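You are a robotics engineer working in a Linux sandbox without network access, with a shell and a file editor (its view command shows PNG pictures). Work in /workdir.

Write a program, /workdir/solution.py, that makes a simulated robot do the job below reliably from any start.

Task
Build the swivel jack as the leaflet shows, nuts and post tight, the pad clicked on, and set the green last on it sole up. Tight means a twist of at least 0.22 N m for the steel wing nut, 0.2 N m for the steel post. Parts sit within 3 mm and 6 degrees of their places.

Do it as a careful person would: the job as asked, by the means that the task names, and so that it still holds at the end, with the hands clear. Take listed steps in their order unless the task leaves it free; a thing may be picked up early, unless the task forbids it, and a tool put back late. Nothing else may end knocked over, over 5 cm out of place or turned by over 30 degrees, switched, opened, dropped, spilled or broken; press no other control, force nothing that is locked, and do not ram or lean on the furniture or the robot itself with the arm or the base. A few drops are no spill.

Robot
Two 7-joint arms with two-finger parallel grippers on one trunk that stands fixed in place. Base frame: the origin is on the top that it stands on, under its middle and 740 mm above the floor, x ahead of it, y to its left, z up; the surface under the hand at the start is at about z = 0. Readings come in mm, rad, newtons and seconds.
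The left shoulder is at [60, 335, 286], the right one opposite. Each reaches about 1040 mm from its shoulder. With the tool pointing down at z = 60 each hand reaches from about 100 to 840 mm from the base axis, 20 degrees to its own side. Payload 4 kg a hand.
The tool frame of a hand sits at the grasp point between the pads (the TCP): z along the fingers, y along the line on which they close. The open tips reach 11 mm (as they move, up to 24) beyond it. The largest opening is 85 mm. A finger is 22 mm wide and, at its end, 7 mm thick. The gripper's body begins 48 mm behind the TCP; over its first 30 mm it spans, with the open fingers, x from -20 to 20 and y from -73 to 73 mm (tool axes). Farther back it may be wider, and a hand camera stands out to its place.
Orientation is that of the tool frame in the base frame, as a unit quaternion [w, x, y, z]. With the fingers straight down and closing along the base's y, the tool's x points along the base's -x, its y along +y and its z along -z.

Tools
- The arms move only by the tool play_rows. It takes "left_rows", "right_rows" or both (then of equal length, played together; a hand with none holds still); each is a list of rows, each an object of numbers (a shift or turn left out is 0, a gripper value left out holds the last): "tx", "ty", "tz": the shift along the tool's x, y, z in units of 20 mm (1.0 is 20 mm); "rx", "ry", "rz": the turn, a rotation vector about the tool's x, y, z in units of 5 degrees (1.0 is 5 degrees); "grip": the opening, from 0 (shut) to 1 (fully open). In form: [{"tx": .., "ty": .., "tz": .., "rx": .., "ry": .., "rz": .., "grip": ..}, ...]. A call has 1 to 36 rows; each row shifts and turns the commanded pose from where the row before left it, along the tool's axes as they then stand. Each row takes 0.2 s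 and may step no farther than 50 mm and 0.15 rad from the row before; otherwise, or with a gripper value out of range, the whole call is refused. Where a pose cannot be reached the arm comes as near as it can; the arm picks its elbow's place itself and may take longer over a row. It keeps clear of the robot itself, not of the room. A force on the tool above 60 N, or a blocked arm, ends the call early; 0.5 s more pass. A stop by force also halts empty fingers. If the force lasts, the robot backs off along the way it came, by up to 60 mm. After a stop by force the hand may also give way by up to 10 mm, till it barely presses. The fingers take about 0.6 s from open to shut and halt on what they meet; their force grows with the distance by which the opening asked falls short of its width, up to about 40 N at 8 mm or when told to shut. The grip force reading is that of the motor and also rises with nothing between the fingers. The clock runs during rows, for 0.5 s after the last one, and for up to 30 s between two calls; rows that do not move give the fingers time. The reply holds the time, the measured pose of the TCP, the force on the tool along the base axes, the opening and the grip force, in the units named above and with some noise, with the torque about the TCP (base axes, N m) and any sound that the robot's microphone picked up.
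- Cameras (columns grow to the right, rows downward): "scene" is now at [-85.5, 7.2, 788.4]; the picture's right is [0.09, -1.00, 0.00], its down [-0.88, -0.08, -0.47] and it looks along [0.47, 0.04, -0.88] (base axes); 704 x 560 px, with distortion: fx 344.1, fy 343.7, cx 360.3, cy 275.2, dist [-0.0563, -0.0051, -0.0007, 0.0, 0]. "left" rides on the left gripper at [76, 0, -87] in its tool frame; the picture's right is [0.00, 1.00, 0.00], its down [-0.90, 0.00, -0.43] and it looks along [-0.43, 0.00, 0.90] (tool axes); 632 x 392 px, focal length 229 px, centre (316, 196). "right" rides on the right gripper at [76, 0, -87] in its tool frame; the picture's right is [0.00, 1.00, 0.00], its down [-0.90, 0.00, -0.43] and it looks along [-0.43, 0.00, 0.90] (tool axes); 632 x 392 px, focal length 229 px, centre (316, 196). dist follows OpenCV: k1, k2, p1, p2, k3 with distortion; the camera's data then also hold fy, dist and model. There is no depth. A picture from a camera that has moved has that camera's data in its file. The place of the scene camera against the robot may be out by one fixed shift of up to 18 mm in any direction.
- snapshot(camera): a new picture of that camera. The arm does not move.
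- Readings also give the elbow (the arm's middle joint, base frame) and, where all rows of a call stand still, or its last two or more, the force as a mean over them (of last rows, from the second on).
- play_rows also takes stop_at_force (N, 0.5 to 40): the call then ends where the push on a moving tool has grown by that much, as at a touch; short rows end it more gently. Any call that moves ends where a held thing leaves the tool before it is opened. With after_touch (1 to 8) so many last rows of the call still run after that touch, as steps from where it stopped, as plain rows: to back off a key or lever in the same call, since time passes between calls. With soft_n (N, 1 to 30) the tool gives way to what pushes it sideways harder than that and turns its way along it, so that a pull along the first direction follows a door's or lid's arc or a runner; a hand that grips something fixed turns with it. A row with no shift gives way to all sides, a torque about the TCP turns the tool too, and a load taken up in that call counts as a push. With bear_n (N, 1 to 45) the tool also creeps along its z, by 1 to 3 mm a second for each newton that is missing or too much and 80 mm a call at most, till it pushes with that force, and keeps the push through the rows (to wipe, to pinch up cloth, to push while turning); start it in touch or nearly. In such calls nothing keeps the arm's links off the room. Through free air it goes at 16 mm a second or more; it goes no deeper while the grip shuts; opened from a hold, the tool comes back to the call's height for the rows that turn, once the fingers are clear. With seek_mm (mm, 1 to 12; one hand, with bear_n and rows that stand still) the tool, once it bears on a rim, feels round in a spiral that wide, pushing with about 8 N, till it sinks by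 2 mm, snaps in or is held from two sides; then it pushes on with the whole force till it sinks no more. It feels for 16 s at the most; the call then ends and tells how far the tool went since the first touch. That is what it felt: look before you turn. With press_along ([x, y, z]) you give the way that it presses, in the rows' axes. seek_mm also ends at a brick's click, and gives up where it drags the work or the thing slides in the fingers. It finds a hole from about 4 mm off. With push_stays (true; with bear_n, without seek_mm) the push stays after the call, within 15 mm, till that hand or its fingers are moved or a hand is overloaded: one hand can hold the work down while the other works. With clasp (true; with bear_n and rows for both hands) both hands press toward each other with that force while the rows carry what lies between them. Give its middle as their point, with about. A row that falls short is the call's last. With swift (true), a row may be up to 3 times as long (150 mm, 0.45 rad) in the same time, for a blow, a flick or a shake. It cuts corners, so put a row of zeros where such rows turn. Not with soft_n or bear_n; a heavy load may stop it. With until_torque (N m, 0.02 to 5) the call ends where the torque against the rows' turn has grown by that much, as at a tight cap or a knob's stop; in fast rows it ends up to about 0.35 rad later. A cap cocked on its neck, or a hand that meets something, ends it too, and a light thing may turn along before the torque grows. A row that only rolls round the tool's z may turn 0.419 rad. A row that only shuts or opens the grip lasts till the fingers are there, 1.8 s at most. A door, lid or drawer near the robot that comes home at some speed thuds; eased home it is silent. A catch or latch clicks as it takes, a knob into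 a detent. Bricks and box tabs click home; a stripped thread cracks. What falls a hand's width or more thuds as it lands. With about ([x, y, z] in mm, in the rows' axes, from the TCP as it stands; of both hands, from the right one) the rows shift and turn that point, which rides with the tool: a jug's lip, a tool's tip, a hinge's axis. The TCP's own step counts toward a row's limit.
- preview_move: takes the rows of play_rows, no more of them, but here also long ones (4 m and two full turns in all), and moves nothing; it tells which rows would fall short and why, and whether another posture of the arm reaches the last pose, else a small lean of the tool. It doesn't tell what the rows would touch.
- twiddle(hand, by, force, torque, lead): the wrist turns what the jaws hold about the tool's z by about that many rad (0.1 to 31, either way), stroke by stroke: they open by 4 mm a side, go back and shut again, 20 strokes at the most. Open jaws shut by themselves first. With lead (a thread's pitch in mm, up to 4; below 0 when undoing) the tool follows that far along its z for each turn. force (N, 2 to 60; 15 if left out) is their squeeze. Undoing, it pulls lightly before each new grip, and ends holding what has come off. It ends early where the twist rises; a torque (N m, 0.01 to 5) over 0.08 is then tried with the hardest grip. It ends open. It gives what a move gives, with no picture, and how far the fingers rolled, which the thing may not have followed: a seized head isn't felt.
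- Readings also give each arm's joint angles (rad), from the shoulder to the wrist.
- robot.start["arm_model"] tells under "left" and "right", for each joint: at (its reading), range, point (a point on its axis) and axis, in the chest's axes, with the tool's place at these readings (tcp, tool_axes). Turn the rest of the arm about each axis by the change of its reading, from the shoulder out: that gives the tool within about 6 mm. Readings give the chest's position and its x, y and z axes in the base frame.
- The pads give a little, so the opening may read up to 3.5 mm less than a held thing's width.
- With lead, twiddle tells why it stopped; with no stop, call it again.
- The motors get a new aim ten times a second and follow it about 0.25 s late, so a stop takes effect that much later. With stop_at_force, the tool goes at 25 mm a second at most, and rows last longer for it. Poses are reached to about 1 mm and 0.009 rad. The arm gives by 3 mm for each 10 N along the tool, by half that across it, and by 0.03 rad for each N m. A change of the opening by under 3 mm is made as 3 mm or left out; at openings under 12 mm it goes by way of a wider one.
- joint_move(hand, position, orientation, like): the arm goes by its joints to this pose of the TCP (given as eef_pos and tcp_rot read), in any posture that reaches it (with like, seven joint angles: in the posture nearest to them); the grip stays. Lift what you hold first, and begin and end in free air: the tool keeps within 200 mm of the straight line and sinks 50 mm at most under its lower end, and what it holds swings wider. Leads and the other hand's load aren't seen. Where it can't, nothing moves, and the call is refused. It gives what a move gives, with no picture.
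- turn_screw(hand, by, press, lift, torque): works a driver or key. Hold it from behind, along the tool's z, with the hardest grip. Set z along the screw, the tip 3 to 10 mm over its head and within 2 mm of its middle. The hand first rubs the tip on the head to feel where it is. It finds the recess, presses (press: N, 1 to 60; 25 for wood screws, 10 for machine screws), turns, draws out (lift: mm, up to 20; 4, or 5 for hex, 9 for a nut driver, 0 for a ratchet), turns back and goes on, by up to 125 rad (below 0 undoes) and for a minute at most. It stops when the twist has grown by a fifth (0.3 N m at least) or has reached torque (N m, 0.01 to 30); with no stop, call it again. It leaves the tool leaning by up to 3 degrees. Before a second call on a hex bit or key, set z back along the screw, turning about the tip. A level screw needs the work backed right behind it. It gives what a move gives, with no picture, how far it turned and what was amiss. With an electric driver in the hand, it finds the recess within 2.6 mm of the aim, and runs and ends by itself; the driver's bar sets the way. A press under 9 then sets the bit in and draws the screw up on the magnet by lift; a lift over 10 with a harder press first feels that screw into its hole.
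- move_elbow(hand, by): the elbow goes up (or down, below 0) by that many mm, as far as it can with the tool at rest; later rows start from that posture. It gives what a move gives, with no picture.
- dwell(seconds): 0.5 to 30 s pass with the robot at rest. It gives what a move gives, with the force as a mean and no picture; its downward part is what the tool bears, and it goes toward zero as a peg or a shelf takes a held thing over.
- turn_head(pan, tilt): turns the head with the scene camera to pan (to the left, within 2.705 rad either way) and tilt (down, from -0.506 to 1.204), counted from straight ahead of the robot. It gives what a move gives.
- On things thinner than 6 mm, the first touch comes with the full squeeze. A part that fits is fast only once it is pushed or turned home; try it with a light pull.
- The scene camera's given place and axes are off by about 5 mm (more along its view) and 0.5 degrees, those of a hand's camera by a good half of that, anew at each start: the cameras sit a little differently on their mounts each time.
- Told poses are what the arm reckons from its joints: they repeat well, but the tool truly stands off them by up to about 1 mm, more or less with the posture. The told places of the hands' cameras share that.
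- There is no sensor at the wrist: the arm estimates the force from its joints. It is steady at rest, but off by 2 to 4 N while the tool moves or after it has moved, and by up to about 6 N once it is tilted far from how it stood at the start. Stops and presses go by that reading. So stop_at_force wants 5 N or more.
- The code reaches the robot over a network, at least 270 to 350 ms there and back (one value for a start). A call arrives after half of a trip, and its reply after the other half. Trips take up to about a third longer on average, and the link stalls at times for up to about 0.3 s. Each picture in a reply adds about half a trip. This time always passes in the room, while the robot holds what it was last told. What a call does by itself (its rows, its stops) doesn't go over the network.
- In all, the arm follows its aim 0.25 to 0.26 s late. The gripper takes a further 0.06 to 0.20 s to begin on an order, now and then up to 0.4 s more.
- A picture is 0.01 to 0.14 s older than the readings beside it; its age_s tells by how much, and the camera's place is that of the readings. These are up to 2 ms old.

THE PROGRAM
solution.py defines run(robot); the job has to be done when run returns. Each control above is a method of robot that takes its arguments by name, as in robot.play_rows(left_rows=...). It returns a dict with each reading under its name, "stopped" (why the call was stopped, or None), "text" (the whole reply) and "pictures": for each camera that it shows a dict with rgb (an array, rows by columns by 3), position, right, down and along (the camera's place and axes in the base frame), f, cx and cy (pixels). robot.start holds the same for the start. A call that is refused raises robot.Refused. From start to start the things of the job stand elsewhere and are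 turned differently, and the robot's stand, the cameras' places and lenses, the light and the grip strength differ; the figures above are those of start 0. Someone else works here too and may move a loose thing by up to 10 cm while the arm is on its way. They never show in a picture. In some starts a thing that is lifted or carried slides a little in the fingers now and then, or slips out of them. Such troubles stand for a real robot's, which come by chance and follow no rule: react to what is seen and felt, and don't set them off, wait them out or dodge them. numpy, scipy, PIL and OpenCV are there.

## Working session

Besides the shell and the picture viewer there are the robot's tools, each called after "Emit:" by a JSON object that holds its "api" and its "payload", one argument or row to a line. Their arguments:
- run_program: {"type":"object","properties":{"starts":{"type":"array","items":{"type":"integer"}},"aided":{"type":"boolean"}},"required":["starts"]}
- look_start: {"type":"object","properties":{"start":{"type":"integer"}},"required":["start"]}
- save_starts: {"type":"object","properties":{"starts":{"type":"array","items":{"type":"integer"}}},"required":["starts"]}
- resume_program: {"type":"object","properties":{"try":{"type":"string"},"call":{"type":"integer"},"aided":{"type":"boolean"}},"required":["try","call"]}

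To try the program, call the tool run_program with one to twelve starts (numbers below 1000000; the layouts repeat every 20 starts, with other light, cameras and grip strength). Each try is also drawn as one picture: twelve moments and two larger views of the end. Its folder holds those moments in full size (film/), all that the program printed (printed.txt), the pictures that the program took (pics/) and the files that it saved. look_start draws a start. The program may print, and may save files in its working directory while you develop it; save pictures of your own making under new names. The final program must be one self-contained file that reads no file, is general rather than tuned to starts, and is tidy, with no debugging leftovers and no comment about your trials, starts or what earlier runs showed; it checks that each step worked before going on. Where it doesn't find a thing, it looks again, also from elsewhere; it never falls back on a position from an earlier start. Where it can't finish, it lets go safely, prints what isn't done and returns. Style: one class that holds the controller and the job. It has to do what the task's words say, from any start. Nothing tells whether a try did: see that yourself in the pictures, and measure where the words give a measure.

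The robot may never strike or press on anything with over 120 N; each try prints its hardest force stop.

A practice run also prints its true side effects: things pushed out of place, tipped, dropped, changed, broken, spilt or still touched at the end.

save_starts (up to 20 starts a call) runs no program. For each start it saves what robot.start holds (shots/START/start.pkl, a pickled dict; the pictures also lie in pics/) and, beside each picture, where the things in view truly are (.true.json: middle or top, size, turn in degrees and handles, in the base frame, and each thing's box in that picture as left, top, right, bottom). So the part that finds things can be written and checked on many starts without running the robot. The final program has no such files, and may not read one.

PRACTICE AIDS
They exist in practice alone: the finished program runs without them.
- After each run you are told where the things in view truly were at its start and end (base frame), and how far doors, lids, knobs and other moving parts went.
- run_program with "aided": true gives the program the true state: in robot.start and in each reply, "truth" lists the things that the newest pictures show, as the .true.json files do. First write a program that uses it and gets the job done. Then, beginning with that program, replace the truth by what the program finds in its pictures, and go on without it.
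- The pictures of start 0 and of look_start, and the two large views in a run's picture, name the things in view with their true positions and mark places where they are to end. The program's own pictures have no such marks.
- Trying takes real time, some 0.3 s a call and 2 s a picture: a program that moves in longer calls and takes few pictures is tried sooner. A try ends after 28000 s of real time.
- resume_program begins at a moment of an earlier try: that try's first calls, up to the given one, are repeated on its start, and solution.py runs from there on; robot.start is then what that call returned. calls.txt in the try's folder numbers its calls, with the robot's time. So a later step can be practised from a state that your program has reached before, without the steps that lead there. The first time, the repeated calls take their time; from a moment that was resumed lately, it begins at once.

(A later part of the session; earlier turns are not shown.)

Emit:
{"api": "run_program", "payload": {
  "starts": [140,141,142,143,144,145,146,147,148,149]
}}

```text
start 140: the program ran to its end; ended at 1491 s after 694 calls; force stops 0; side effects: none; picture: runs/041_start140/film.png
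truly, at the start (base frame, mm): spindle foot middle [253.0, 258.0, 40.0], turned -90.0 degrees; steel washer middle [223.0, 435.0, 22.0], turned -90.0 degrees; steel washer middle [273.0, 435.0, 22.0], turned -90.0 degrees; index block middle [284.0, 389.0, 25.0], turned 85.0 degrees; brass bearing ring middle [174.0, -301.0, 16.0], turned -48.0 degrees; swivel arm middle [398.0, 170.0, 63.0], turned 105.0 degrees; black collar middle [276.0, -253.0, 16.0], turned 170.0 degrees; brass last pin middle [438.0, -127.0, 33.0], turned -90.0 degrees; red index pin middle [484.0, -180.0, 26.0], turned 165.0 degrees; long toe sleeve middle [491.0, -234.0, 29.0], turned 31.0 degrees; yellow spacer middle [233.0, -118.0, 17.0], turned -162.0 degrees; yellow spacer middle [334.0, -100.0, 17.0], turned -6.0 degrees; toe saddle middle [447.0, -74.0, 23.0], turned -14.0 degrees; green last middle [441.0, 410.0, 66.0], turned 121.0 degrees; steel wing nut middle [184.0, -101.0, 21.0], turned 176.0 degrees; steel wing nut middle [342.0, -333.0, 21.0], turned -126.0 degrees
truly, at the end (base frame, mm): spindle foot middle [251.0, 133.0, 52.0], turned -90.0 degrees; steel washer middle [304.0, 133.0, 36.0], turned -90.0 degrees; steel washer middle [198.0, 133.0, 36.0], turned -90.0 degrees; index block middle [251.0, 45.0, 37.0], turned 90.0 degrees; brass bearing ring middle [251.0, 132.0, 46.0], turned -93.0 degrees; swivel arm middle [251.0, 65.0, 101.0], turned -90.0 degrees; black collar middle [251.0, 133.0, 68.0], turned 170.0 degrees; brass last pin middle [251.0, 133.0, 107.0], turned -89.0 degrees; red index pin middle [250.0, 45.0, 60.0], turned 162.0 degrees; long toe sleeve middle [250.0, -7.0, 93.0], turned 36.0 degrees; yellow spacer middle [250.0, -8.0, 127.0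], turned -163.0 degrees; green last middle [250.0, 67.0, 154.0], turned -90.0 degrees; steel wing nut middle [304.0, 133.0, 48.0], turned 120.0 degrees; steel wing nut middle [198.0, 133.0, 48.0], turned 102.0 degrees; steel post middle [251.0, 133.0, 86.0], turned -4.0 degrees; far heel margin middle [342.0, -823.0, 186.0], turned to 74.5 degrees (shut 0.0, open 80.0)
truly, parts that move: far heel margin turns from 0 (shut) to 80 (open) degrees: 74.5 at the start, 74.5 to 74.5 on the way, 74.5 at the end
The jack is built and the last sits on it.

start 141: the program ran to its end; ended at 1414 s after 699 calls; force stops 0; side effects: none; picture: runs/041_start141/film.png
truly, at the start (base frame, mm): spindle foot middle [253.0, 408.0, 40.0], turned -90.0 degrees; steel washer middle [223.0, 585.0, 22.0], turned -90.0 degrees; steel washer middle [273.0, 585.0, 22.0], turned -90.0 degrees; index block middle [191.0, 535.0, 25.0], turned 109.0 degrees; brass bearing ring middle [189.0, -191.0, 16.0], turned 155.0 degrees; swivel arm middle [415.0, 213.0, 63.0], turned 93.0 degrees; black collar middle [171.0, -39.0, 16.0], turned -178.0 degrees; brass last pin middle [438.0, 23.0, 33.0], turned -90.0 degrees; red index pin middle [384.0, -153.0, 21.0], turned 61.0 degrees; long toe sleeve middle [404.0, -23.0, 41.0], turned 28.0 degrees; yellow spacer middle [253.0, -52.0, 17.0], turned -32.0 degrees; yellow spacer middle [20.0, 110.0, 5.0], turned -37.0 degrees; toe saddle middle [416.0, -83.0, 23.0], turned 39.0 degrees; green last middle [469.0, 516.0, 66.0], turned -14.0 degrees; steel wing nut middle [288.0, -167.0, 21.0], turned 27.0 degrees; steel wing nut middle [309.0, -3.0, 21.0], turned -1.0 degrees
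truly, at the end (base frame, mm): spindle foot middle [250.0, 283.0, 52.0], turned -90.0 degrees; steel washer middle [304.0, 283.0, 36.0], turned -90.0 degrees; steel washer middle [198.0, 282.0, 36.0], turned -113.0 degrees; index block middle [251.0, 195.0, 37.0], turned 90.0 degrees; brass bearing ring middle [251.0, 284.0, 46.0], turned -84.0 degrees; swivel arm middle [250.0, 216.0, 101.0], turned -90.0 degrees; black collar middle [250.0, 283.0, 68.0], turned -179.0 degrees; brass last pin middle [251.0, 284.0, 107.0], turned -149.0 degrees; red index pin middle [250.0, 195.0, 60.0], turned 79.0 degrees; long toe sleeve middle [249.0, 143.0, 93.0], turned 23.0 degrees; green last middle [251.0, 219.0, 154.0], turned -90.0 degrees; steel wing nut middle [304.0, 283.0, 48.0], turned 42.0 degrees; steel wing nut middle [198.0, 283.0, 48.0], turned 0.0 degrees; steel post middle [250.0, 283.0, 86.0], turned 35.0 degrees; far heel margin middle [342.0, -673.0, 186.0], turned to 74.5 degrees (shut 0.0, open 80.0); near heel margin middle [283.0, -673.0, 186.0], turned to 77.1 degrees (shut 0.0, open 80.0)
truly, parts that move: far heel margin turns from 0 (shut) to 80 (open) degrees: 74.5 at the start, 74.5 to 74.5 on the way, 74.5 at the end; near heel margin turns from 0 (shut) to 80 (open) degrees: 77.1 at the start, 77.1 to 77.1 on the way, 77.1 at the end
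The jack is built and the last sits on it.

start 142: the program ran to its end; ended at 1293 s after 660 calls; force stops 0; side effects: none; picture: runs/041_start142/film.png
truly, at the start (base frame, mm): spindle foot middle [303.0, 308.0, 40.0], turned -90.0 degrees; steel washer middle [273.0, 485.0, 22.0], turned -90.0 degrees; steel washer middle [323.0, 485.0, 22.0], turned -90.0 degrees; index block middle [353.0, 411.0, 25.0], turned 78.0 degrees; brass bearing ring middle [140.0, -190.0, 4.0], turned 14.0 degrees; swivel arm middle [414.0, 97.0, 63.0], turned -88.0 degrees; black collar middle [366.0, -189.0, 16.0], turned 121.0 degrees; brass last pin middle [488.0, -77.0, 33.0], turned -90.0 degrees; red index pin middle [492.0, -191.0, 21.0], turned -62.0 degrees; long toe sleeve middle [481.0, -36.0, 41.0], turned 68.0 degrees; yellow spacer middle [167.0, 37.0, 5.0], turned -38.0 degrees; yellow spacer middle [211.0, -114.0, 12.0], turned -67.0 degrees; toe saddle middle [432.0, -296.0, 23.0], turned -80.0 degrees; green last middle [459.0, 377.0, 66.0], turned -90.0 degrees; steel wing nut middle [326.0, -71.0, 20.0], turned 73.0 degrees; steel wing nut middle [283.0, -163.0, 20.0], turned 56.0 degrees
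truly, at the end (base frame, mm): spindle foot middle [301.0, 183.0, 52.0], turned -90.0 degrees; steel washer middle [353.0, 183.0, 36.0], turned -90.0 degrees; steel washer middle [247.0, 184.0, 36.0], turned -90.0 degrees; index block middle [301.0, 95.0, 37.0], turned -90.0 degrees; brass bearing ring middle [301.0, 183.0, 46.0], turned 14.0 degrees; swivel arm middle [302.0, 116.0, 101.0], turned -89.0 degrees; black collar middle [301.0, 183.0, 68.0], turned 121.0 degrees; brass last pin middle [301.0, 184.0, 107.0], turned -88.0 degrees; red index pin middle [302.0, 95.0, 60.0], turned -56.0 degrees; long toe sleeve middle [303.0, 43.0, 93.0], turned 68.0 degrees; yellow spacer middle [303.0, 43.0, 127.0], turned -40.0 degrees; green last middle [301.0, 119.0, 154.0], turned -90.0 degrees; steel wing nut middle [248.0, 183.0, 48.0], turned 115.0 degrees; steel wing nut middle [354.0, 183.0, 48.0], turned 135.0 degrees; steel post middle [301.0, 183.0, 86.0], turned 50.0 degrees; near heel margin middle [333.0, -773.0, 186.0], turned to 77.1 degrees (shut 0.0, open 80.0)
truly, parts that move: near heel margin turns from 0 (shut) to 80 (open) degrees: 77.1 at the start, 77.1 to 77.1 on the way, 77.1 at the end
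The jack is built and the last sits on it.

start 143: the program ran to its end; ended at 1435 s after 698 calls; force stops 0; side effects: none; picture: runs/041_start143/film.png
truly, at the start (base frame, mm): spindle foot middle [303.0, 308.0, 40.0], turned -90.0 degrees; steel washer middle [273.0, 485.0, 22.0], turned -90.0 degrees; steel washer middle [323.0, 485.0, 22.0], turned -90.0 degrees; index block middle [203.0, 499.0, 22.0], turned -42.0 degrees; brass bearing ring middle [125.0, -200.0, 4.0], turned -74.0 degrees; swivel arm middle [433.0, 155.0, 63.0], turned 77.0 degrees; black collar middle [384.0, -256.0, 16.0], turned 90.0 degrees; brass last pin middle [488.0, -77.0, 33.0], turned -90.0 degrees; red index pin middle [519.0, -160.0, 21.0], turned 169.0 degrees; long toe sleeve middle [472.0, -351.0, 10.0], turned 176.0 degrees; yellow spacer middle [387.0, -183.0, 17.0], turned 138.0 degrees; yellow spacer middle [112.0, 39.0, 5.0], turned -146.0 degrees; toe saddle middle [502.0, -245.0, 23.0], turned -29.0 degrees; green last middle [502.0, 475.0, 66.0], turned -54.0 degrees; steel wing nut middle [230.0, -98.0, 21.0], turned 16.0 degrees; steel wing nut middle [238.0, -157.0, 21.0], turned 98.0 degrees
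truly, at the end (base frame, mm): spindle foot middle [301.0, 183.0, 52.0], turned -90.0 degrees; steel washer middle [248.0, 183.0, 36.0], turned -90.0 degrees; steel washer middle [354.0, 183.0, 36.0], turned -90.0 degrees; index block middle [301.0, 95.0, 37.0], turned -90.0 degrees; brass bearing ring middle [301.0, 183.0, 46.0], turned -74.0 degrees; swivel arm middle [302.0, 115.0, 101.0], turned -90.0 degrees; black collar middle [301.0, 183.0, 68.0], turned 89.0 degrees; brass last pin middle [301.0, 183.0, 107.0], turned -90.0 degrees; red index pin middle [302.0, 95.0, 60.0], turned 32.0 degrees; long toe sleeve middle [302.0, 42.0, 93.0], turned -143.0 degrees; yellow spacer middle [302.0, 42.0, 127.0], turned 138.0 degrees; green last middle [300.0, 118.0, 154.0], turned -90.0 degrees; steel wing nut middle [354.0, 183.0, 48.0], turned 46.0 degrees; steel wing nut middle [248.0, 183.0, 48.0], turned 116.0 degrees; steel post middle [301.0, 183.0, 86.0], turned -89.0 degrees; near heel margin middle [333.0, -773.0, 186.0], turned to 77.1 degrees (shut 0.0, open 80.0)
truly, parts that move: near heel margin turns from 0 (shut) to 80 (open) degrees: 77.1 at the start, 77.1 to 77.1 on the way, 77.1 at the end
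The jack is built and the last sits on it.

start 144: the program ran to its end; ended at 1538 s after 764 calls; force stops 0; side effects: none; picture: runs/041_start144/film.png
truly, at the start (base frame, mm): spindle foot middle [253.0, 358.0, 40.0], turned -90.0 degrees; steel washer middle [273.0, 535.0, 22.0], turned -90.0 degrees; index block middle [185.0, 457.0, 25.0], turned 72.0 degrees; brass bearing ring middle [73.0, -210.0, 4.0], turned -42.0 degrees; swivel arm middle [416.0, 91.0, 63.0], turned 121.0 degrees; black collar middle [273.0, -222.0, 16.0], turned -90.0 degrees; brass last pin middle [438.0, -27.0, 33.0], turned -90.0 degrees; red index pin middle [483.0, -160.0, 15.0], turned 86.0 degrees; long toe sleeve middle [530.0, -80.0, 10.0], turned -91.0 degrees; yellow spacer middle [130.0, -112.0, 5.0], turned 125.0 degrees; yellow spacer middle [157.0, -28.0, 11.0], turned -140.0 degrees; toe saddle middle [348.0, -81.0, 23.0], turned -138.0 degrees; green last middle [409.0, 427.0, 66.0], turned -90.0 degrees; steel wing nut middle [228.0, -29.0, 20.0], turned -39.0 degrees; steel wing nut middle [274.0, -86.0, 20.0], turned 166.0 degrees; steel post middle [338.0, -144.0, 26.0], turned 89.0 degrees
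truly, at the end (base frame, mm): spindle foot middle [251.0, 233.0, 52.0], turned -90.0 degrees; steel washer middle [304.0, 233.0, 36.0], turned -91.0 degrees; steel washer middle [197.0, 233.0, 36.0], turned -173.0 degrees; index block middle [251.0, 145.0, 37.0], turned -90.0 degrees; brass bearing ring middle [251.0, 233.0, 46.0], turned -58.0 degrees; swivel arm middle [251.0, 166.0, 101.0], turned -90.0 degrees; black collar middle [251.0, 233.0, 68.0], turned -90.0 degrees; brass last pin middle [251.0, 233.0, 107.0], turned -90.0 degrees; red index pin middle [251.0, 145.0, 60.0], turned 8.0 degrees; long toe sleeve middle [251.0, 93.0, 93.0], turned -67.0 degrees; green last middle [250.0, 168.0, 154.0], turned -90.0 degrees; steel wing nut middle [304.0, 233.0, 48.0], turned -60.0 degrees; steel wing nut middle [198.0, 233.0, 48.0], turned 50.0 degrees; steel post middle [251.0, 233.0, 86.0], turned 138.0 degrees; far heel margin middle [342.0, -723.0, 186.0], turned to 74.5 degrees (shut 0.0, open 80.0); near heel margin middle [283.0, -723.0, 186.0], turned to 77.1 degrees (shut 0.0, open 80.0)
truly, parts that move: far heel margin turns from 0 (shut) to 80 (open) degrees: 74.5 at the start, 74.5 to 74.5 on the way, 74.5 at the end; near heel margin turns from 0 (shut) to 80 (open) degrees: 77.1 at the start, 77.1 to 77.1 on the way, 77.1 at the end
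The jack is built and the last sits on it.

start 145: the program ran to its end; ended at 1463 s after 705 calls; force stops 0; side effects: none; picture: runs/041_start145/film.png
truly, at the start (base frame, mm): spindle foot middle [253.0, 358.0, 40.0], turned -90.0 degrees; steel washer middle [223.0, 535.0, 22.0], turned -90.0 degrees; steel washer middle [273.0, 535.0, 22.0], turned -90.0 degrees; index block middle [202.0, 483.0, 25.0], turned -77.0 degrees; brass bearing ring middle [223.0, -224.0, 16.0], turned -76.0 degrees; swivel arm middle [412.0, 219.0, 63.0], turned -71.0 degrees; black collar middle [128.0, -82.0, 4.0], turned -153.0 degrees; brass last pin middle [438.0, -27.0, 33.0], turned -90.0 degrees; red index pin middle [395.0, 27.0, 21.0], turned 122.0 degrees; long toe sleeve middle [407.0, 80.0, 41.0], turned -92.0 degrees; yellow spacer middle [292.0, -224.0, 17.0], turned -34.0 degrees; yellow spacer middle [251.0, -4.0, 17.0], turned 40.0 degrees; toe saddle middle [441.0, -272.0, 16.0], turned -171.0 degrees; green last middle [406.0, 499.0, 66.0], turned 100.0 degrees; steel wing nut middle [132.0, 22.0, 9.0], turned 178.0 degrees; steel wing nut middle [206.0, -60.0, 21.0], turned 149.0 degrees
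truly, at the end (base frame, mm): spindle foot middle [251.0, 232.0, 52.0], turned -90.0 degrees; steel washer middle [198.0, 233.0, 36.0], turned -87.0 degrees; steel washer middle [304.0, 232.0, 36.0], turned -111.0 degrees; index block middle [251.0, 145.0, 37.0], turned -90.0 degrees; brass bearing ring middle [251.0, 233.0, 46.0], turned -136.0 degrees; swivel arm middle [252.0, 165.0, 101.0], turned -90.0 degrees; black collar middle [251.0, 233.0, 68.0], turned -152.0 degrees; brass last pin middle [251.0, 232.0, 107.0], turned -90.0 degrees; red index pin middle [251.0, 145.0, 60.0], turned 79.0 degrees; long toe sleeve middle [252.0, 92.0, 93.0], turned -98.0 degrees; yellow spacer middle [252.0, 93.0, 127.0], turned -35.0 degrees; yellow spacer middle [252.0, 92.0, 137.0], turned 41.0 degrees; green last middle [251.0, 168.0, 154.0], turned -90.0 degrees; steel wing nut middle [304.0, 233.0, 48.0], turned -157.0 degrees; steel wing nut middle [198.0, 233.0, 48.0], turned -123.0 degrees; steel post middle [251.0, 232.0, 86.0], turned 143.0 degrees
The jack is built and the last sits on it.

start 146: the program ran to its end; ended at 1685 s after 833 calls; force stops 0; side effects: none; picture: runs/041_start146/film.png
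truly, at the start (base frame, mm): spindle foot middle [303.0, 308.0, 40.0], turned -90.0 degrees; steel washer middle [273.0, 485.0, 22.0], turned -90.0 degrees; steel washer middle [323.0, 485.0, 22.0], turned -90.0 degrees; index block middle [452.0, 281.0, 25.0], turned -102.0 degrees; brass bearing ring middle [119.0, -194.0, 4.0], turned 24.0 degrees; swivel arm middle [428.0, 133.0, 63.0], turned -99.0 degrees; black collar middle [334.0, -95.0, 16.0], turned 119.0 degrees; brass last pin middle [488.0, -77.0, 33.0], turned -90.0 degrees; red index pin middle [461.0, -268.0, 21.0], turned 82.0 degrees; long toe sleeve middle [419.0, -166.0, 41.0], turned -69.0 degrees; yellow spacer middle [273.0, -94.0, 17.0], turned 101.0 degrees; yellow spacer middle [107.0, 37.0, 5.0], turned 67.0 degrees; toe saddle middle [436.0, -87.0, 23.0], turned -27.0 degrees; green last middle [518.0, 469.0, 66.0], turned 81.0 degrees; steel wing nut middle [200.0, 21.0, 9.0], turned -45.0 degrees; steel wing nut middle [339.0, -274.0, 21.0], turned -58.0 degrees
truly, at the end (base frame, mm): spindle foot middle [301.0, 183.0, 52.0], turned -90.0 degrees; steel washer middle [247.0, 183.0, 36.0], turned -90.0 degrees; steel washer middle [354.0, 184.0, 36.0], turned -108.0 degrees; index block middle [301.0, 95.0, 37.0], turned -90.0 degrees; brass bearing ring middle [301.0, 183.0, 46.0], turned 25.0 degrees; swivel arm middle [302.0, 115.0, 101.0], turned -90.0 degrees; black collar middle [301.0, 182.0, 68.0], turned 119.0 degrees; brass last pin middle [301.0, 183.0, 107.0], turned -91.0 degrees; red index pin middle [301.0, 95.0, 60.0], turned 81.0 degrees; long toe sleeve middle [302.0, 43.0, 93.0], turned -68.0 degrees; yellow spacer middle [302.0, 43.0, 127.0], turned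 101.0 degrees; green last middle [301.0, 118.0, 154.0], turned -90.0 degrees; steel wing nut middle [354.0, 183.0, 48.0], turned 136.0 degrees; steel wing nut middle [248.0, 183.0, 48.0], turned 116.0 degrees; steel post middle [301.0, 183.0, 86.0], turned -103.0 degrees; near heel margin middle [334.0, -773.0, 186.0], turned to 77.1 degrees (shut 0.0, open 80.0)
truly, parts that move: near heel margin turns from 0 (shut) to 80 (open) degrees: 77.1 at the start, 77.1 to 77.1 on the way, 77.1 at the end
The jack is built and the last sits on it.

start 147: the program ran to its end; ended at 1456 s after 712 calls; force stops 0; side effects: none; picture: runs/041_start147/film.png
truly, at the start (base frame, mm): spindle foot middle [303.0, 308.0, 40.0], turned -90.0 degrees; steel washer middle [273.0, 485.0, 22.0], turned -90.0 degrees; steel washer middle [323.0, 485.0, 22.0], turned -90.0 degrees; index block middle [294.0, 551.0, 20.0], turned -111.0 degrees; brass bearing ring middle [219.0, -253.0, 16.0], turned -170.0 degrees; swivel arm middle [472.0, 150.0, 63.0], turned -97.0 degrees; black collar middle [339.0, -246.0, 16.0], turned 148.0 degrees; brass last pin middle [488.0, -77.0, 33.0], turned -90.0 degrees; red index pin middle [415.0, 4.0, 21.0], turned 166.0 degrees; long toe sleeve middle [430.0, -115.0, 41.0], turned -136.0 degrees; yellow spacer middle [344.0, -39.0, 17.0], turned -4.0 degrees; yellow spacer middle [204.0, -63.0, 5.0], turned -145.0 degrees; toe saddle middle [486.0, -265.0, 23.0], turned -35.0 degrees; green last middle [424.0, 480.0, 66.0], turned 93.0 degrees; steel wing nut middle [156.0, -126.0, 8.0], turned -112.0 degrees; steel wing nut middle [265.0, -58.0, 20.0], turned 36.0 degrees
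truly, at the end (base frame, mm): spindle foot middle [301.0, 184.0, 52.0], turned -90.0 degrees; steel washer middle [354.0, 183.0, 36.0], turned -90.0 degrees; steel washer middle [248.0, 183.0, 36.0], turned -99.0 degrees; index block middle [301.0, 95.0, 37.0], turned -90.0 degrees; brass bearing ring middle [302.0, 183.0, 46.0], turned -167.0 degrees; swivel arm middle [301.0, 116.0, 101.0], turned -90.0 degrees; black collar middle [301.0, 184.0, 68.0], turned 148.0 degrees; brass last pin middle [301.0, 184.0, 107.0], turned -91.0 degrees; red index pin middle [301.0, 95.0, 60.0], turned -100.0 degrees; long toe sleeve middle [301.0, 43.0, 93.0], turned -130.0 degrees; green last middle [301.0, 119.0, 154.0], turned -90.0 degrees; steel wing nut middle [354.0, 183.0, 48.0], turned 129.0 degrees; steel wing nut middle [248.0, 183.0, 48.0], turned 111.0 degrees; steel post middle [301.0, 184.0, 86.0], turned -26.0 degrees; near heel margin middle [333.0, -773.0, 186.0], turned to 77.1 degrees (shut 0.0, open 80.0); far heel margin middle [392.0, -773.0, 186.0], turned to 74.5 degrees (shut 0.0, open 80.0)
truly, parts that move: near heel margin turns from 0 (shut) to 80 (open) degrees: 77.1 at the start, 77.1 to 77.1 on the way, 77.1 at the end; far heel margin turns from 0 (shut) to 80 (open) degrees: 74.5 at the start, 74.5 to 74.5 on the way, 74.5 at the end
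The jack is built and the last sits on it.

start 148: the program ran to its end; ended at 1505 s after 750 calls; force stops 0; side effects: none; picture: runs/041_start148/film.png
truly, at the start (base frame, mm): spindle foot middle [253.0, 308.0, 40.0], turned -90.0 degrees; steel washer middle [223.0, 485.0, 22.0], turned -90.0 degrees; steel washer middle [273.0, 485.0, 22.0], turned -90.0 degrees; index block middle [176.0, 440.0, 25.0], turned 102.0 degrees; brass bearing ring middle [15.0, -203.0, 4.0], turned 137.0 degrees; swivel arm middle [420.0, 179.0, 63.0], turned 116.0 degrees; black collar middle [158.0, -75.0, 11.0], turned -78.0 degrees; brass last pin middle [438.0, -77.0, 33.0], turned -90.0 degrees; red index pin middle [371.0, 24.0, 21.0], turned -78.0 degrees; long toe sleeve middle [420.0, -290.0, 41.0], turned -41.0 degrees; yellow spacer middle [254.0, -301.0, 17.0], turned -91.0 degrees; yellow spacer middle [294.0, -176.0, 17.0], turned 151.0 degrees; toe saddle middle [473.0, -221.0, 23.0], turned 16.0 degrees; green last middle [453.0, 507.0, 66.0], turned 62.0 degrees; steel wing nut middle [123.0, -11.0, 9.0], turned 61.0 degrees; steel wing nut middle [185.0, -150.0, 21.0], turned -175.0 degrees
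truly, at the end (base frame, mm): spindle foot middle [252.0, 183.0, 52.0], turned -90.0 degrees; steel washer middle [305.0, 183.0, 36.0], turned -77.0 degrees; steel washer middle [198.0, 183.0, 36.0], turned -105.0 degrees; index block middle [251.0, 95.0, 37.0], turned 90.0 degrees; brass bearing ring middle [252.0, 183.0, 46.0], turned 138.0 degrees; swivel arm middle [252.0, 115.0, 101.0], turned -90.0 degrees; black collar middle [251.0, 183.0, 68.0], turned -76.0 degrees; brass last pin middle [252.0, 183.0, 107.0], turned -90.0 degrees; red index pin middle [251.0, 95.0, 60.0], turned 124.0 degrees; long toe sleeve middle [252.0, 43.0, 93.0], turned -41.0 degrees; green last middle [252.0, 119.0, 154.0], turned -90.0 degrees; steel wing nut middle [304.0, 183.0, 48.0], turned -45.0 degrees; steel wing nut middle [198.0, 183.0, 48.0], turned -121.0 degrees; steel post middle [252.0, 183.0, 86.0], turned 95.0 degrees; far heel margin middle [342.0, -773.0, 186.0], turned to 74.5 degrees (shut 0.0, open 80.0); near heel margin middle [283.0, -773.0, 186.0], turned to 77.1 degrees (shut 0.0, open 80.0)
truly, parts that move: far heel margin turns from 0 (shut) to 80 (open) degrees: 74.5 at the start, 74.5 to 74.5 on the way, 74.5 at the end; near heel margin turns from 0 (shut) to 80 (open) degrees: 77.1 at the start, 77.1 to 77.1 on the way, 77.1 at the end
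The jack is built and the last sits on it.

start 149: the program ran to its end; ended at 1573 s after 754 calls; force stops 0; side effects: none; picture: runs/041_start149/film.png
truly, at the start (base frame, mm): spindle foot middle [253.0, 258.0, 40.0], turned -90.0 degrees; steel washer middle [223.0, 435.0, 22.0], turned -90.0 degrees; steel washer middle [273.0, 435.0, 22.0], turned -90.0 degrees; index block middle [246.0, 476.0, 25.0], turned 84.0 degrees; brass bearing ring middle [177.0, -299.0, 16.0], turned -169.0 degrees; swivel arm middle [405.0, 150.0, 63.0], turned -98.0 degrees; black collar middle [98.0, -205.0, 4.0], turned -60.0 degrees; brass last pin middle [438.0, -127.0, 33.0], turned -90.0 degrees; red index pin middle [465.0, -225.0, 21.0], turned 45.0 degrees; long toe sleeve middle [440.0, -82.0, 41.0], turned 67.0 degrees; yellow spacer middle [178.0, -113.0, 17.0], turned -95.0 degrees; yellow spacer middle [161.0, -211.0, 13.0], turned 104.0 degrees; toe saddle middle [444.0, -312.0, 23.0], turned -55.0 degrees; green last middle [456.0, 440.0, 66.0], turned 134.0 degrees; steel wing nut middle [313.0, -310.0, 21.0], turned -155.0 degrees; steel wing nut middle [279.0, -247.0, 21.0], turned -169.0 degrees
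truly, at the end (base frame, mm): spindle foot middle [251.0, 133.0, 52.0], turned -90.0 degrees; steel washer middle [304.0, 133.0, 36.0], turned -90.0 degrees; steel washer middle [197.0, 133.0, 36.0], turned -90.0 degrees; index block middle [251.0, 45.0, 37.0], turned 90.0 degrees; brass bearing ring middle [251.0, 133.0, 46.0], turned -164.0 degrees; swivel arm middle [251.0, 65.0, 101.0], turned -90.0 degrees; black collar middle [251.0, 132.0, 68.0], turned -31.0 degrees; brass last pin middle [250.0, 133.0, 107.0], turned -90.0 degrees; red index pin middle [251.0, 44.0, 60.0], turned 79.0 degrees; long toe sleeve middle [251.0, -7.0, 93.0], turned 66.0 degrees; yellow spacer middle [251.0, -7.0, 127.0], turned -95.0 degrees; green last middle [249.0, 68.0, 154.0], turned -90.0 degrees; steel wing nut middle [303.0, 133.0, 48.0], turned -143.0 degrees; steel wing nut middle [197.0, 133.0, 48.0], turned -123.0 degrees; steel post middle [251.0, 133.0, 86.0], turned 127.0 degrees; far heel margin middle [342.0, -823.0, 186.0], turned to 74.5 degrees (shut 0.0, open 80.0)
truly, parts that move: far heel margin turns from 0 (shut) to 80 (open) degrees: 74.5 at the start, 74.5 to 74.5 on the way, 74.5 at the end
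The jack is built and the last sits on it.
```

```bash
cd /workdir; ls runs/041_start140 runs/041_start140/film; ls runs/041_start140/pics | tail -4; head -5 runs/041_start140/calls.txt; grep -n -i "torque" runs/041_start140/calls.txt | tail -12 | cut -c1-260; python3 -c "
from PIL import Image
print(Image.open('runs/041_start140/film.png').size)"
```

```text
runs/041_start140:
calls.txt
film
film.png
pics
printed.txt
solution.py

runs/041_start140/film:
00_0s.png
01_49s.png
02_91s.png
03_182s.png
04_254s.png
05_349s.png
06_497s.png
07_690s.png
08_904s.png
09_1124s.png
10_1318s.png
11_1491s.png
743_right.json
743_right.png
750_right.json
750_right.png
1 0.5 s preview_move
2 7.3 s play_rows
3 7.8 s preview_move
4 13.7 s play_rows
5 14.1 s snapshot
(1280, 1000)
```

View /workdir/runs/041_start140/film.png

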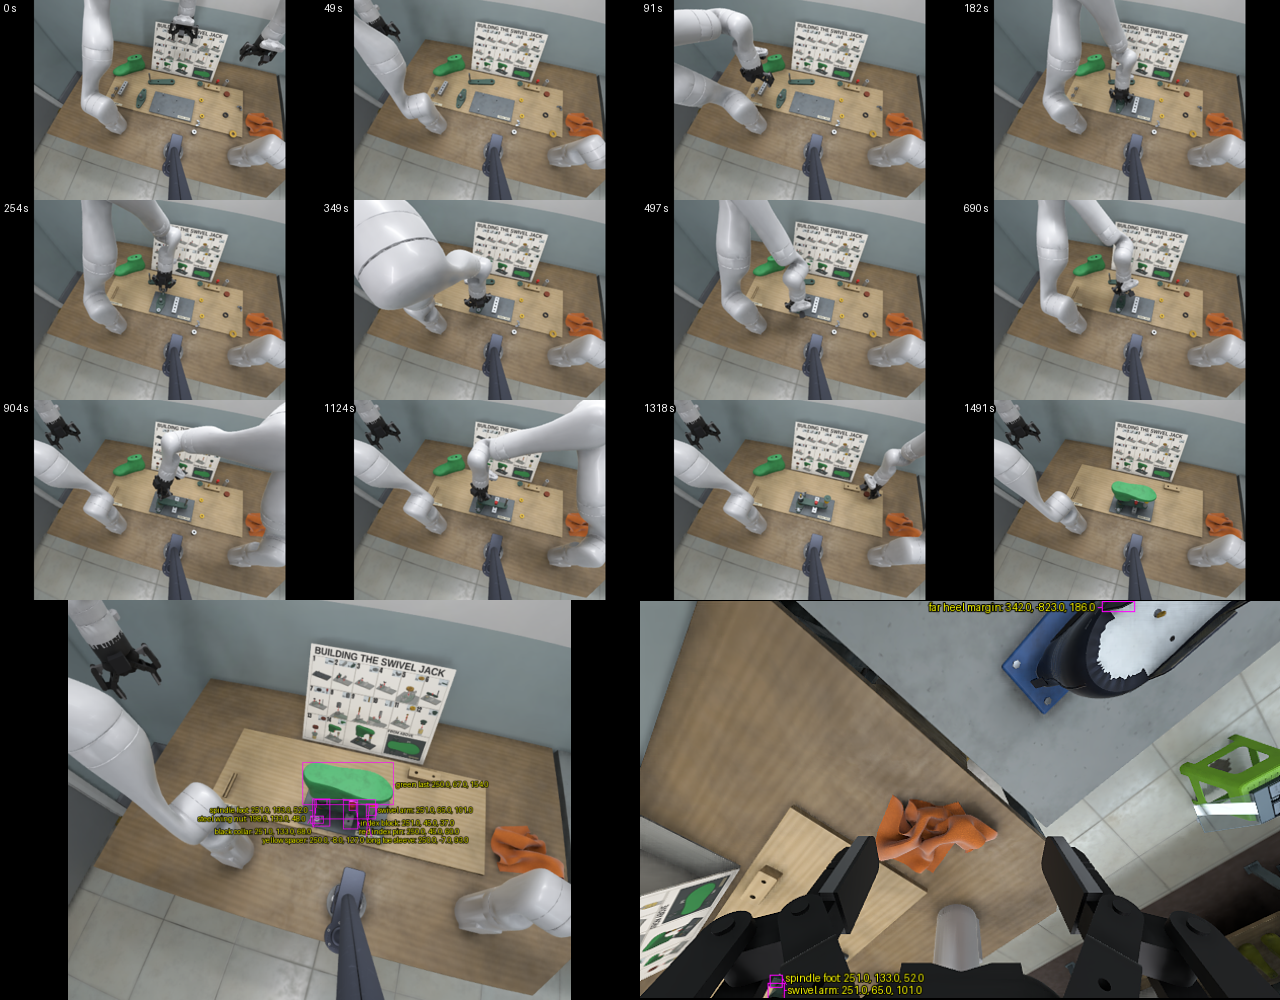

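```bash
cd /workdir; cat src/k_build.py; ls runs/041_start140/pics/*.png | tail -12; python3 - <<'E'
from PIL import Image, ImageDraw
import glob
W=Image.new('RGB',(632*3,392*4))
for i,n in enumerate(range(140,150)):
    f=sorted(glob.glob(f'runs/041_start{n}/pics/*.png'))[-1]
    im=Image.open(f).convert('RGB'); ImageDraw.Draw(im).text((5,5),f[5:],fill='yellow'); W.paste(im.resize((632,392)),(632*(i%3),392*(i//3)))
W.save('view/e041.png')
E
```

```text
    def meeting_place(self):
        """In the air between the arms, with the last on its side and its sole toward the right hand."""
        seats = [pose((450, y, 300), (-90, 0, 0)) @ spin(yaw) @ pose((45, 0, -55))
                 for y in (90, 20, 160) for yaw in (0, 180)]
        return self.place(lambda: seats, keyed=360, drop=50, slant=180)

    def hand_over(self, plan, place):
        """Passes the last to the other hand, which takes it by the sole. Returns the seat for that grip, or None."""
        giver, taker, thing = plan.hand, partner(plan.hand), self.held[plan.hand]
        if not self.travel(giver, plan.seat @ inverse(thing.in_hand)) or not self.holding(giver):
            return None
        views = [self.look(giver)]
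        T = fit(thing.shape, self.tool(giver) @ thing.in_hand, views, (3, 3, 3, 3, 3, 3), (8, 6, 4, 3, 2))
        options = []
        for yaw in (0, 180):
            grip = pose((-28, 0, 14), (0, 0, yaw))
            landing = self.landing(taker, thing, place, grip, WAIST, T @ grip)
            if landing:
                options.append((landing[0] + strain_at(taker, T @ grip) + overwound(taker, T @ grip), grip, landing[1]))
        if not options:
            return None
        _, grip, seat = min(options, key=lambda option: option[0])
        if not self.travel(taker, T @ grip @ pose((0, 0, -80)), [T @ grip], FULLY_OPEN):
            return None
        T = fit(thing.shape, T, [*views, self.look(taker)], (3, 3, 3, 3, 3, 3), (8, 6, 4, 3, 2))
        self.glide(taker, T @ grip, 5, stop_at_force=10)
        self.set_opening(taker, 0)
        if abs(self.width(taker) - WAIST) > 8:
            self.set_opening(taker, FULLY_OPEN)
            self.glide(taker, self.aimed[taker] @ pose((0, 0, -80)))
            return None
        self.held[giver] = None
        self.note_held(taker, thing, inverse(self.tool(taker)) @ T, self.look(taker))
        self.set_opening(giver, FULLY_OPEN)
        self.glide(giver, self.aimed[giver] @ pose((0, 0, -70)))
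        T = fit(thing.shape, T, [self.look(giver)], (3, 3, 0.7, 1.5, 1.5, 1.5), (8, 6, 4, 3, 2), axes=T[:3, :3])
        self.note_held(taker, thing, inverse(self.tool(taker)) @ T, self.look(taker))
        self.park(giver)
        return seat

    def sight_last(self, hand, place, goal):
        """The last hides the jack from its own hand's camera, so the other hand looks at both from two sides."""
        last, pin, views = self.held[hand], place.on, []
        for yaws in ([45, 55, 65], [95, 85, 105]):
            view = self.look_at(partner(hand), apply(pin.T, (0, 0, 70)), yaws, 240, (-70, -55))
            if view and self.refit_bed(view):
                self.refit(view, pin)
                view.pin = pin.T
                views.append(view)
            elif view:
                self.find_bed_again(partner(hand))
        self.make_way(hand)
        for view in views:
            view.T = shifted(view.T, (pin.T - view.pin)[:3, 3])
        shape, tool, sole = last.shape, self.tool(hand), self.look(hand)
        others = [*self.obstacles(), (hand_shape(WAIST).in_view, tool)]
        poses = [fit(shape, tool @ pose(turn=(0, pivot, 0)) @ last.in_hand, [*views, sole], (5, 1, 5, 1, 8, 1),
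                     (10, 7, 5, 4, 3, 2, 2), others, tool[:3, :3]) for pivot in (0, 6, -6, 12, -12, 20, -20)]
        T = max(poses, key=lambda T: edge_support(shape, T, views, others))
        T = fit(shape, T, views, (2, 2, 0.3, 0.01, 0.01, 0.01), (3, 2, 2), others)
        seen = edge_support(shape, T, views, others) > 0.2
        if seen:
            last.in_hand = inverse(tool) @ T
        return seen

    def rests_on_jack(self, last, hand, T):
        """Looks whether the last has stayed as it was set. It is not touched again once it has been let go."""
        view = self.look_at(hand, apply(T, last.shape.middle), distance=300) or self.look(hand)
        last.T = fit(last.shape, T, [view], (3, 3, 1.5, 1.5, 1.5, 3), (8, 6, 4, 3, 2))
        if max(gap(last.T, T)) > 6 or self.likeness(last.shape, last.T, [view], ()) < last.shape.least:
            raise RuntimeError("the last was not seen to sit on the jack")
        last.built, last.on_bed = True, inverse(self.bed.T) @ last.T
        return True

    def set_last(self, place):
        for _ in range(3):
            thing, plan = self.fetch("last", self.meeting_place())
            seat = self.hand_over(plan, place)
            if seat is not None and self.deliver(partner(plan.hand), seat, place):
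                return thing
        raise RuntimeError("the last could not be set on the jack")

    def build(self):
        """The leaflet's steps, in its order."""
        self.survey()
        bed, screwed = self.bed, dict(slant=1, sweep=180, drop=7.5, fine=True, fix=self.screw_on)
        self.fit_part("index block", self.place_on(bed, INDEX, 0, 10, 12, keyed=180))
        foot = self.fit_part("spindle foot", self.place_on(bed, SPINDLE, 0, 10, 24, keyed=180))
        studs = [self.thread_tip(bed, SPINDLE, y, STUD_TOP) for y in (-STUD, STUD)]
        for stud in studs:
            self.fit_part("washer", self.place_on(stud, 0, 0, 20, 13, drop=6.5, fine=True, fix=self.start_in))
        for stud in studs:
            self.fit_part("wing nut", self.place_on(stud, 0, 0, 24, 9, **screwed))
        self.fit_part("bearing ring", self.place_on(foot, 0, 0, 28, 39))
        arm = self.fit_part("swivel arm", self.place_on(foot, 0, 0, 36, 31, keyed=360, nearly=6.5, tries=4,
                                                        fix=self.ease_on, finish=self.press_hub))
        self.fit_part("collar", self.place_on(foot, 0, 0, 50, 17))
        self.fit_part("index pin", self.place_on(arm, INDEX - SPINDLE, 0, 20, 30, drop=20, fix=self.start_in,
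                                                 finish=self.lock_arm))
        post = self.fit_part("post", self.place_on(self.thread_tip(foot, 0, 0, SPINDLE_TOP), 0, 0, 58, 8, **screwed))
        pin = self.fit_part("brass pin", self.place_on(post, 0, 0, 72, 14, fine=True))
        for name, z in (("sleeve", 50), ("spacer", 108), ("spacer", 118), ("saddle", 128)):
            saddle = self.fit_part(name, self.place_on(arm, ROD - SPINDLE, 0, z, 138 - z))
        self.fit_part("pad", self.place_on(saddle, 0, 0, 144, 6, fine=True, finish=self.click_on))
        sole_up = pose((-LAST_HOLE, 0, LAST_HEIGHT), (180, 0, 0))
        self.set_last(self.place_on(pin, 0, 0, 86, 28, sole_up, keyed=360, nearly=11, tries=10,
                                    sight=self.sight_last, fix=self.ease_on, finish=self.rests_on_jack))

    def work(self):
        """Does the job as far as it can, says what is left of it, and clears the hands."""
        try:
            self.build()
            print("The jack is built and the last sits on it.")
            if not self.snapped:
                print("The pad was pressed down, but not heard to click.")
        except Exception as trouble:
            built = [thing.name for thing in self.built()]
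            left = [name for name in KINDS if built.count(name) < 1 + (name in PAIRS)]
            print(f"Stopped because {trouble}. Not fitted: {', '.join(left)}.")
        for hand in HANDS:
            self.put_down(hand)
            self.park(hand)
runs/041_start140/pics/695_right.png
runs/041_start140/pics/701_left.png
runs/041_start140/pics/705_left.png
runs/041_start140/pics/711_left.png
runs/041_start140/pics/714_right.png
runs/041_start140/pics/717_right.png
runs/041_start140/pics/720_left.png
runs/041_start140/pics/721_right.png
runs/041_start140/pics/735_left.png
runs/041_start140/pics/738_left.png
runs/041_start140/pics/743_right.png
runs/041_start140/pics/750_right.png
```

View /workdir/view/e041.png

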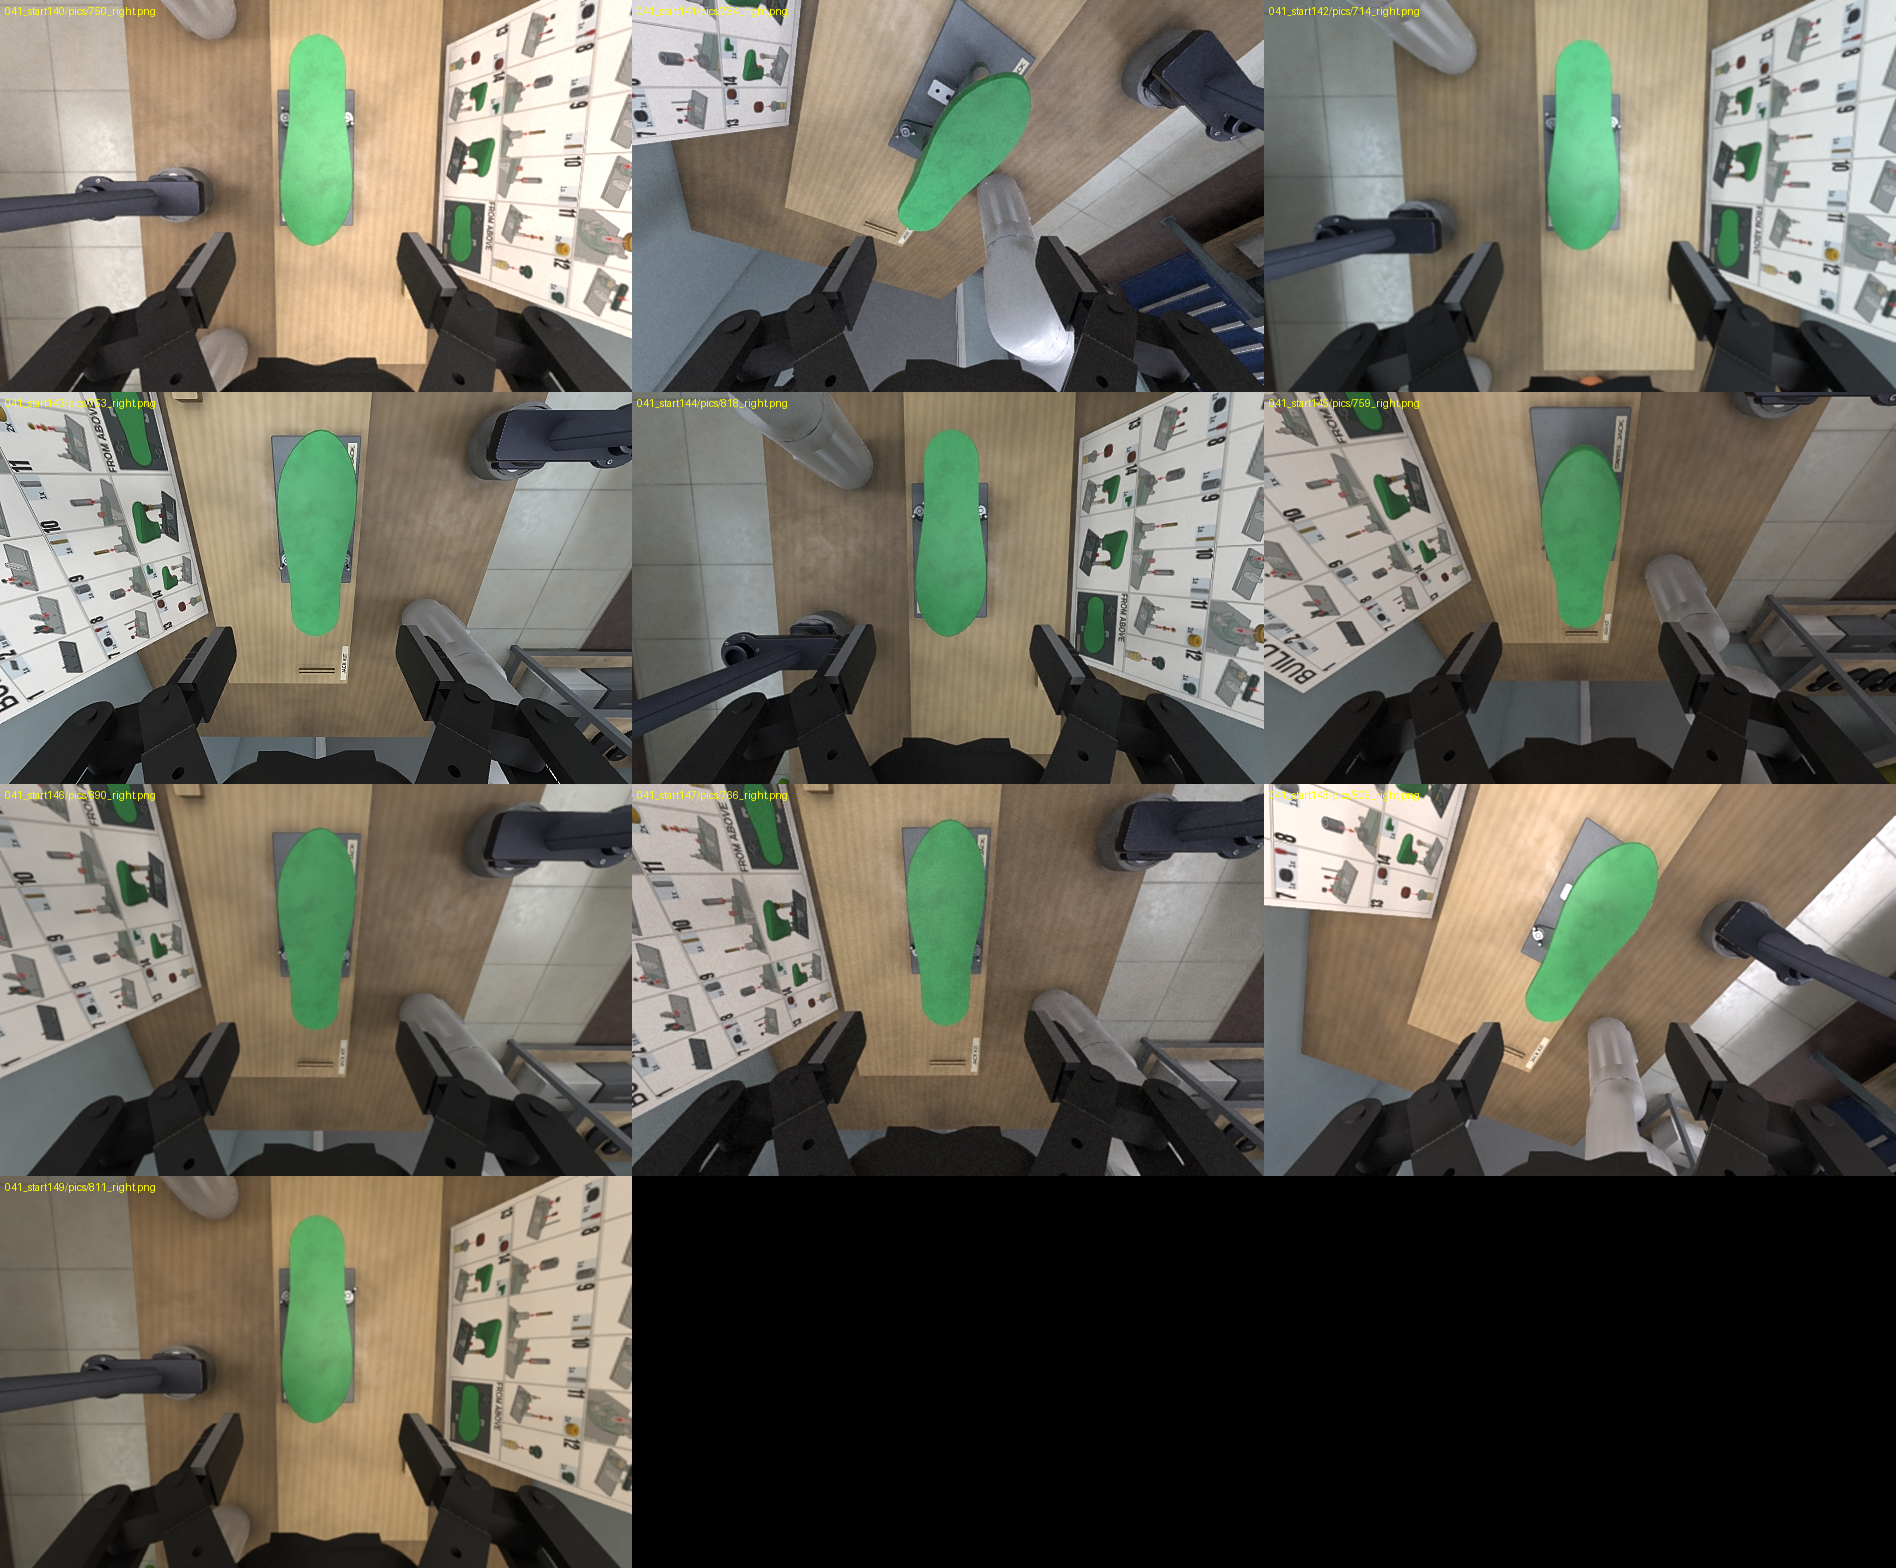

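```bash
cd /workdir; cat > dev/side.py <<'E'
import sys,glob
from PIL import Image, ImageDraw
ds=sorted(glob.glob(f'/workdir/runs/{sys.argv[1]}')); W=Image.new('RGB',(400*4,400*((len(ds)+3)//4)))
for i,d in enumerate(ds):
    f=sorted(glob.glob(d+'/pics/*_left.png'))[-2]
    im=Image.open(f).convert('RGB').crop((200,130,430,360)).resize((400,400),Image.LANCZOS); ImageDraw.Draw(im).text((5,5),f[14:],fill='yellow'); W.paste(im,(400*(i%4),400*(i//4)))
W.save('/workdir/view/side.png')
E
python3 dev/side.py '041_*'
```

```text
(no output)
```

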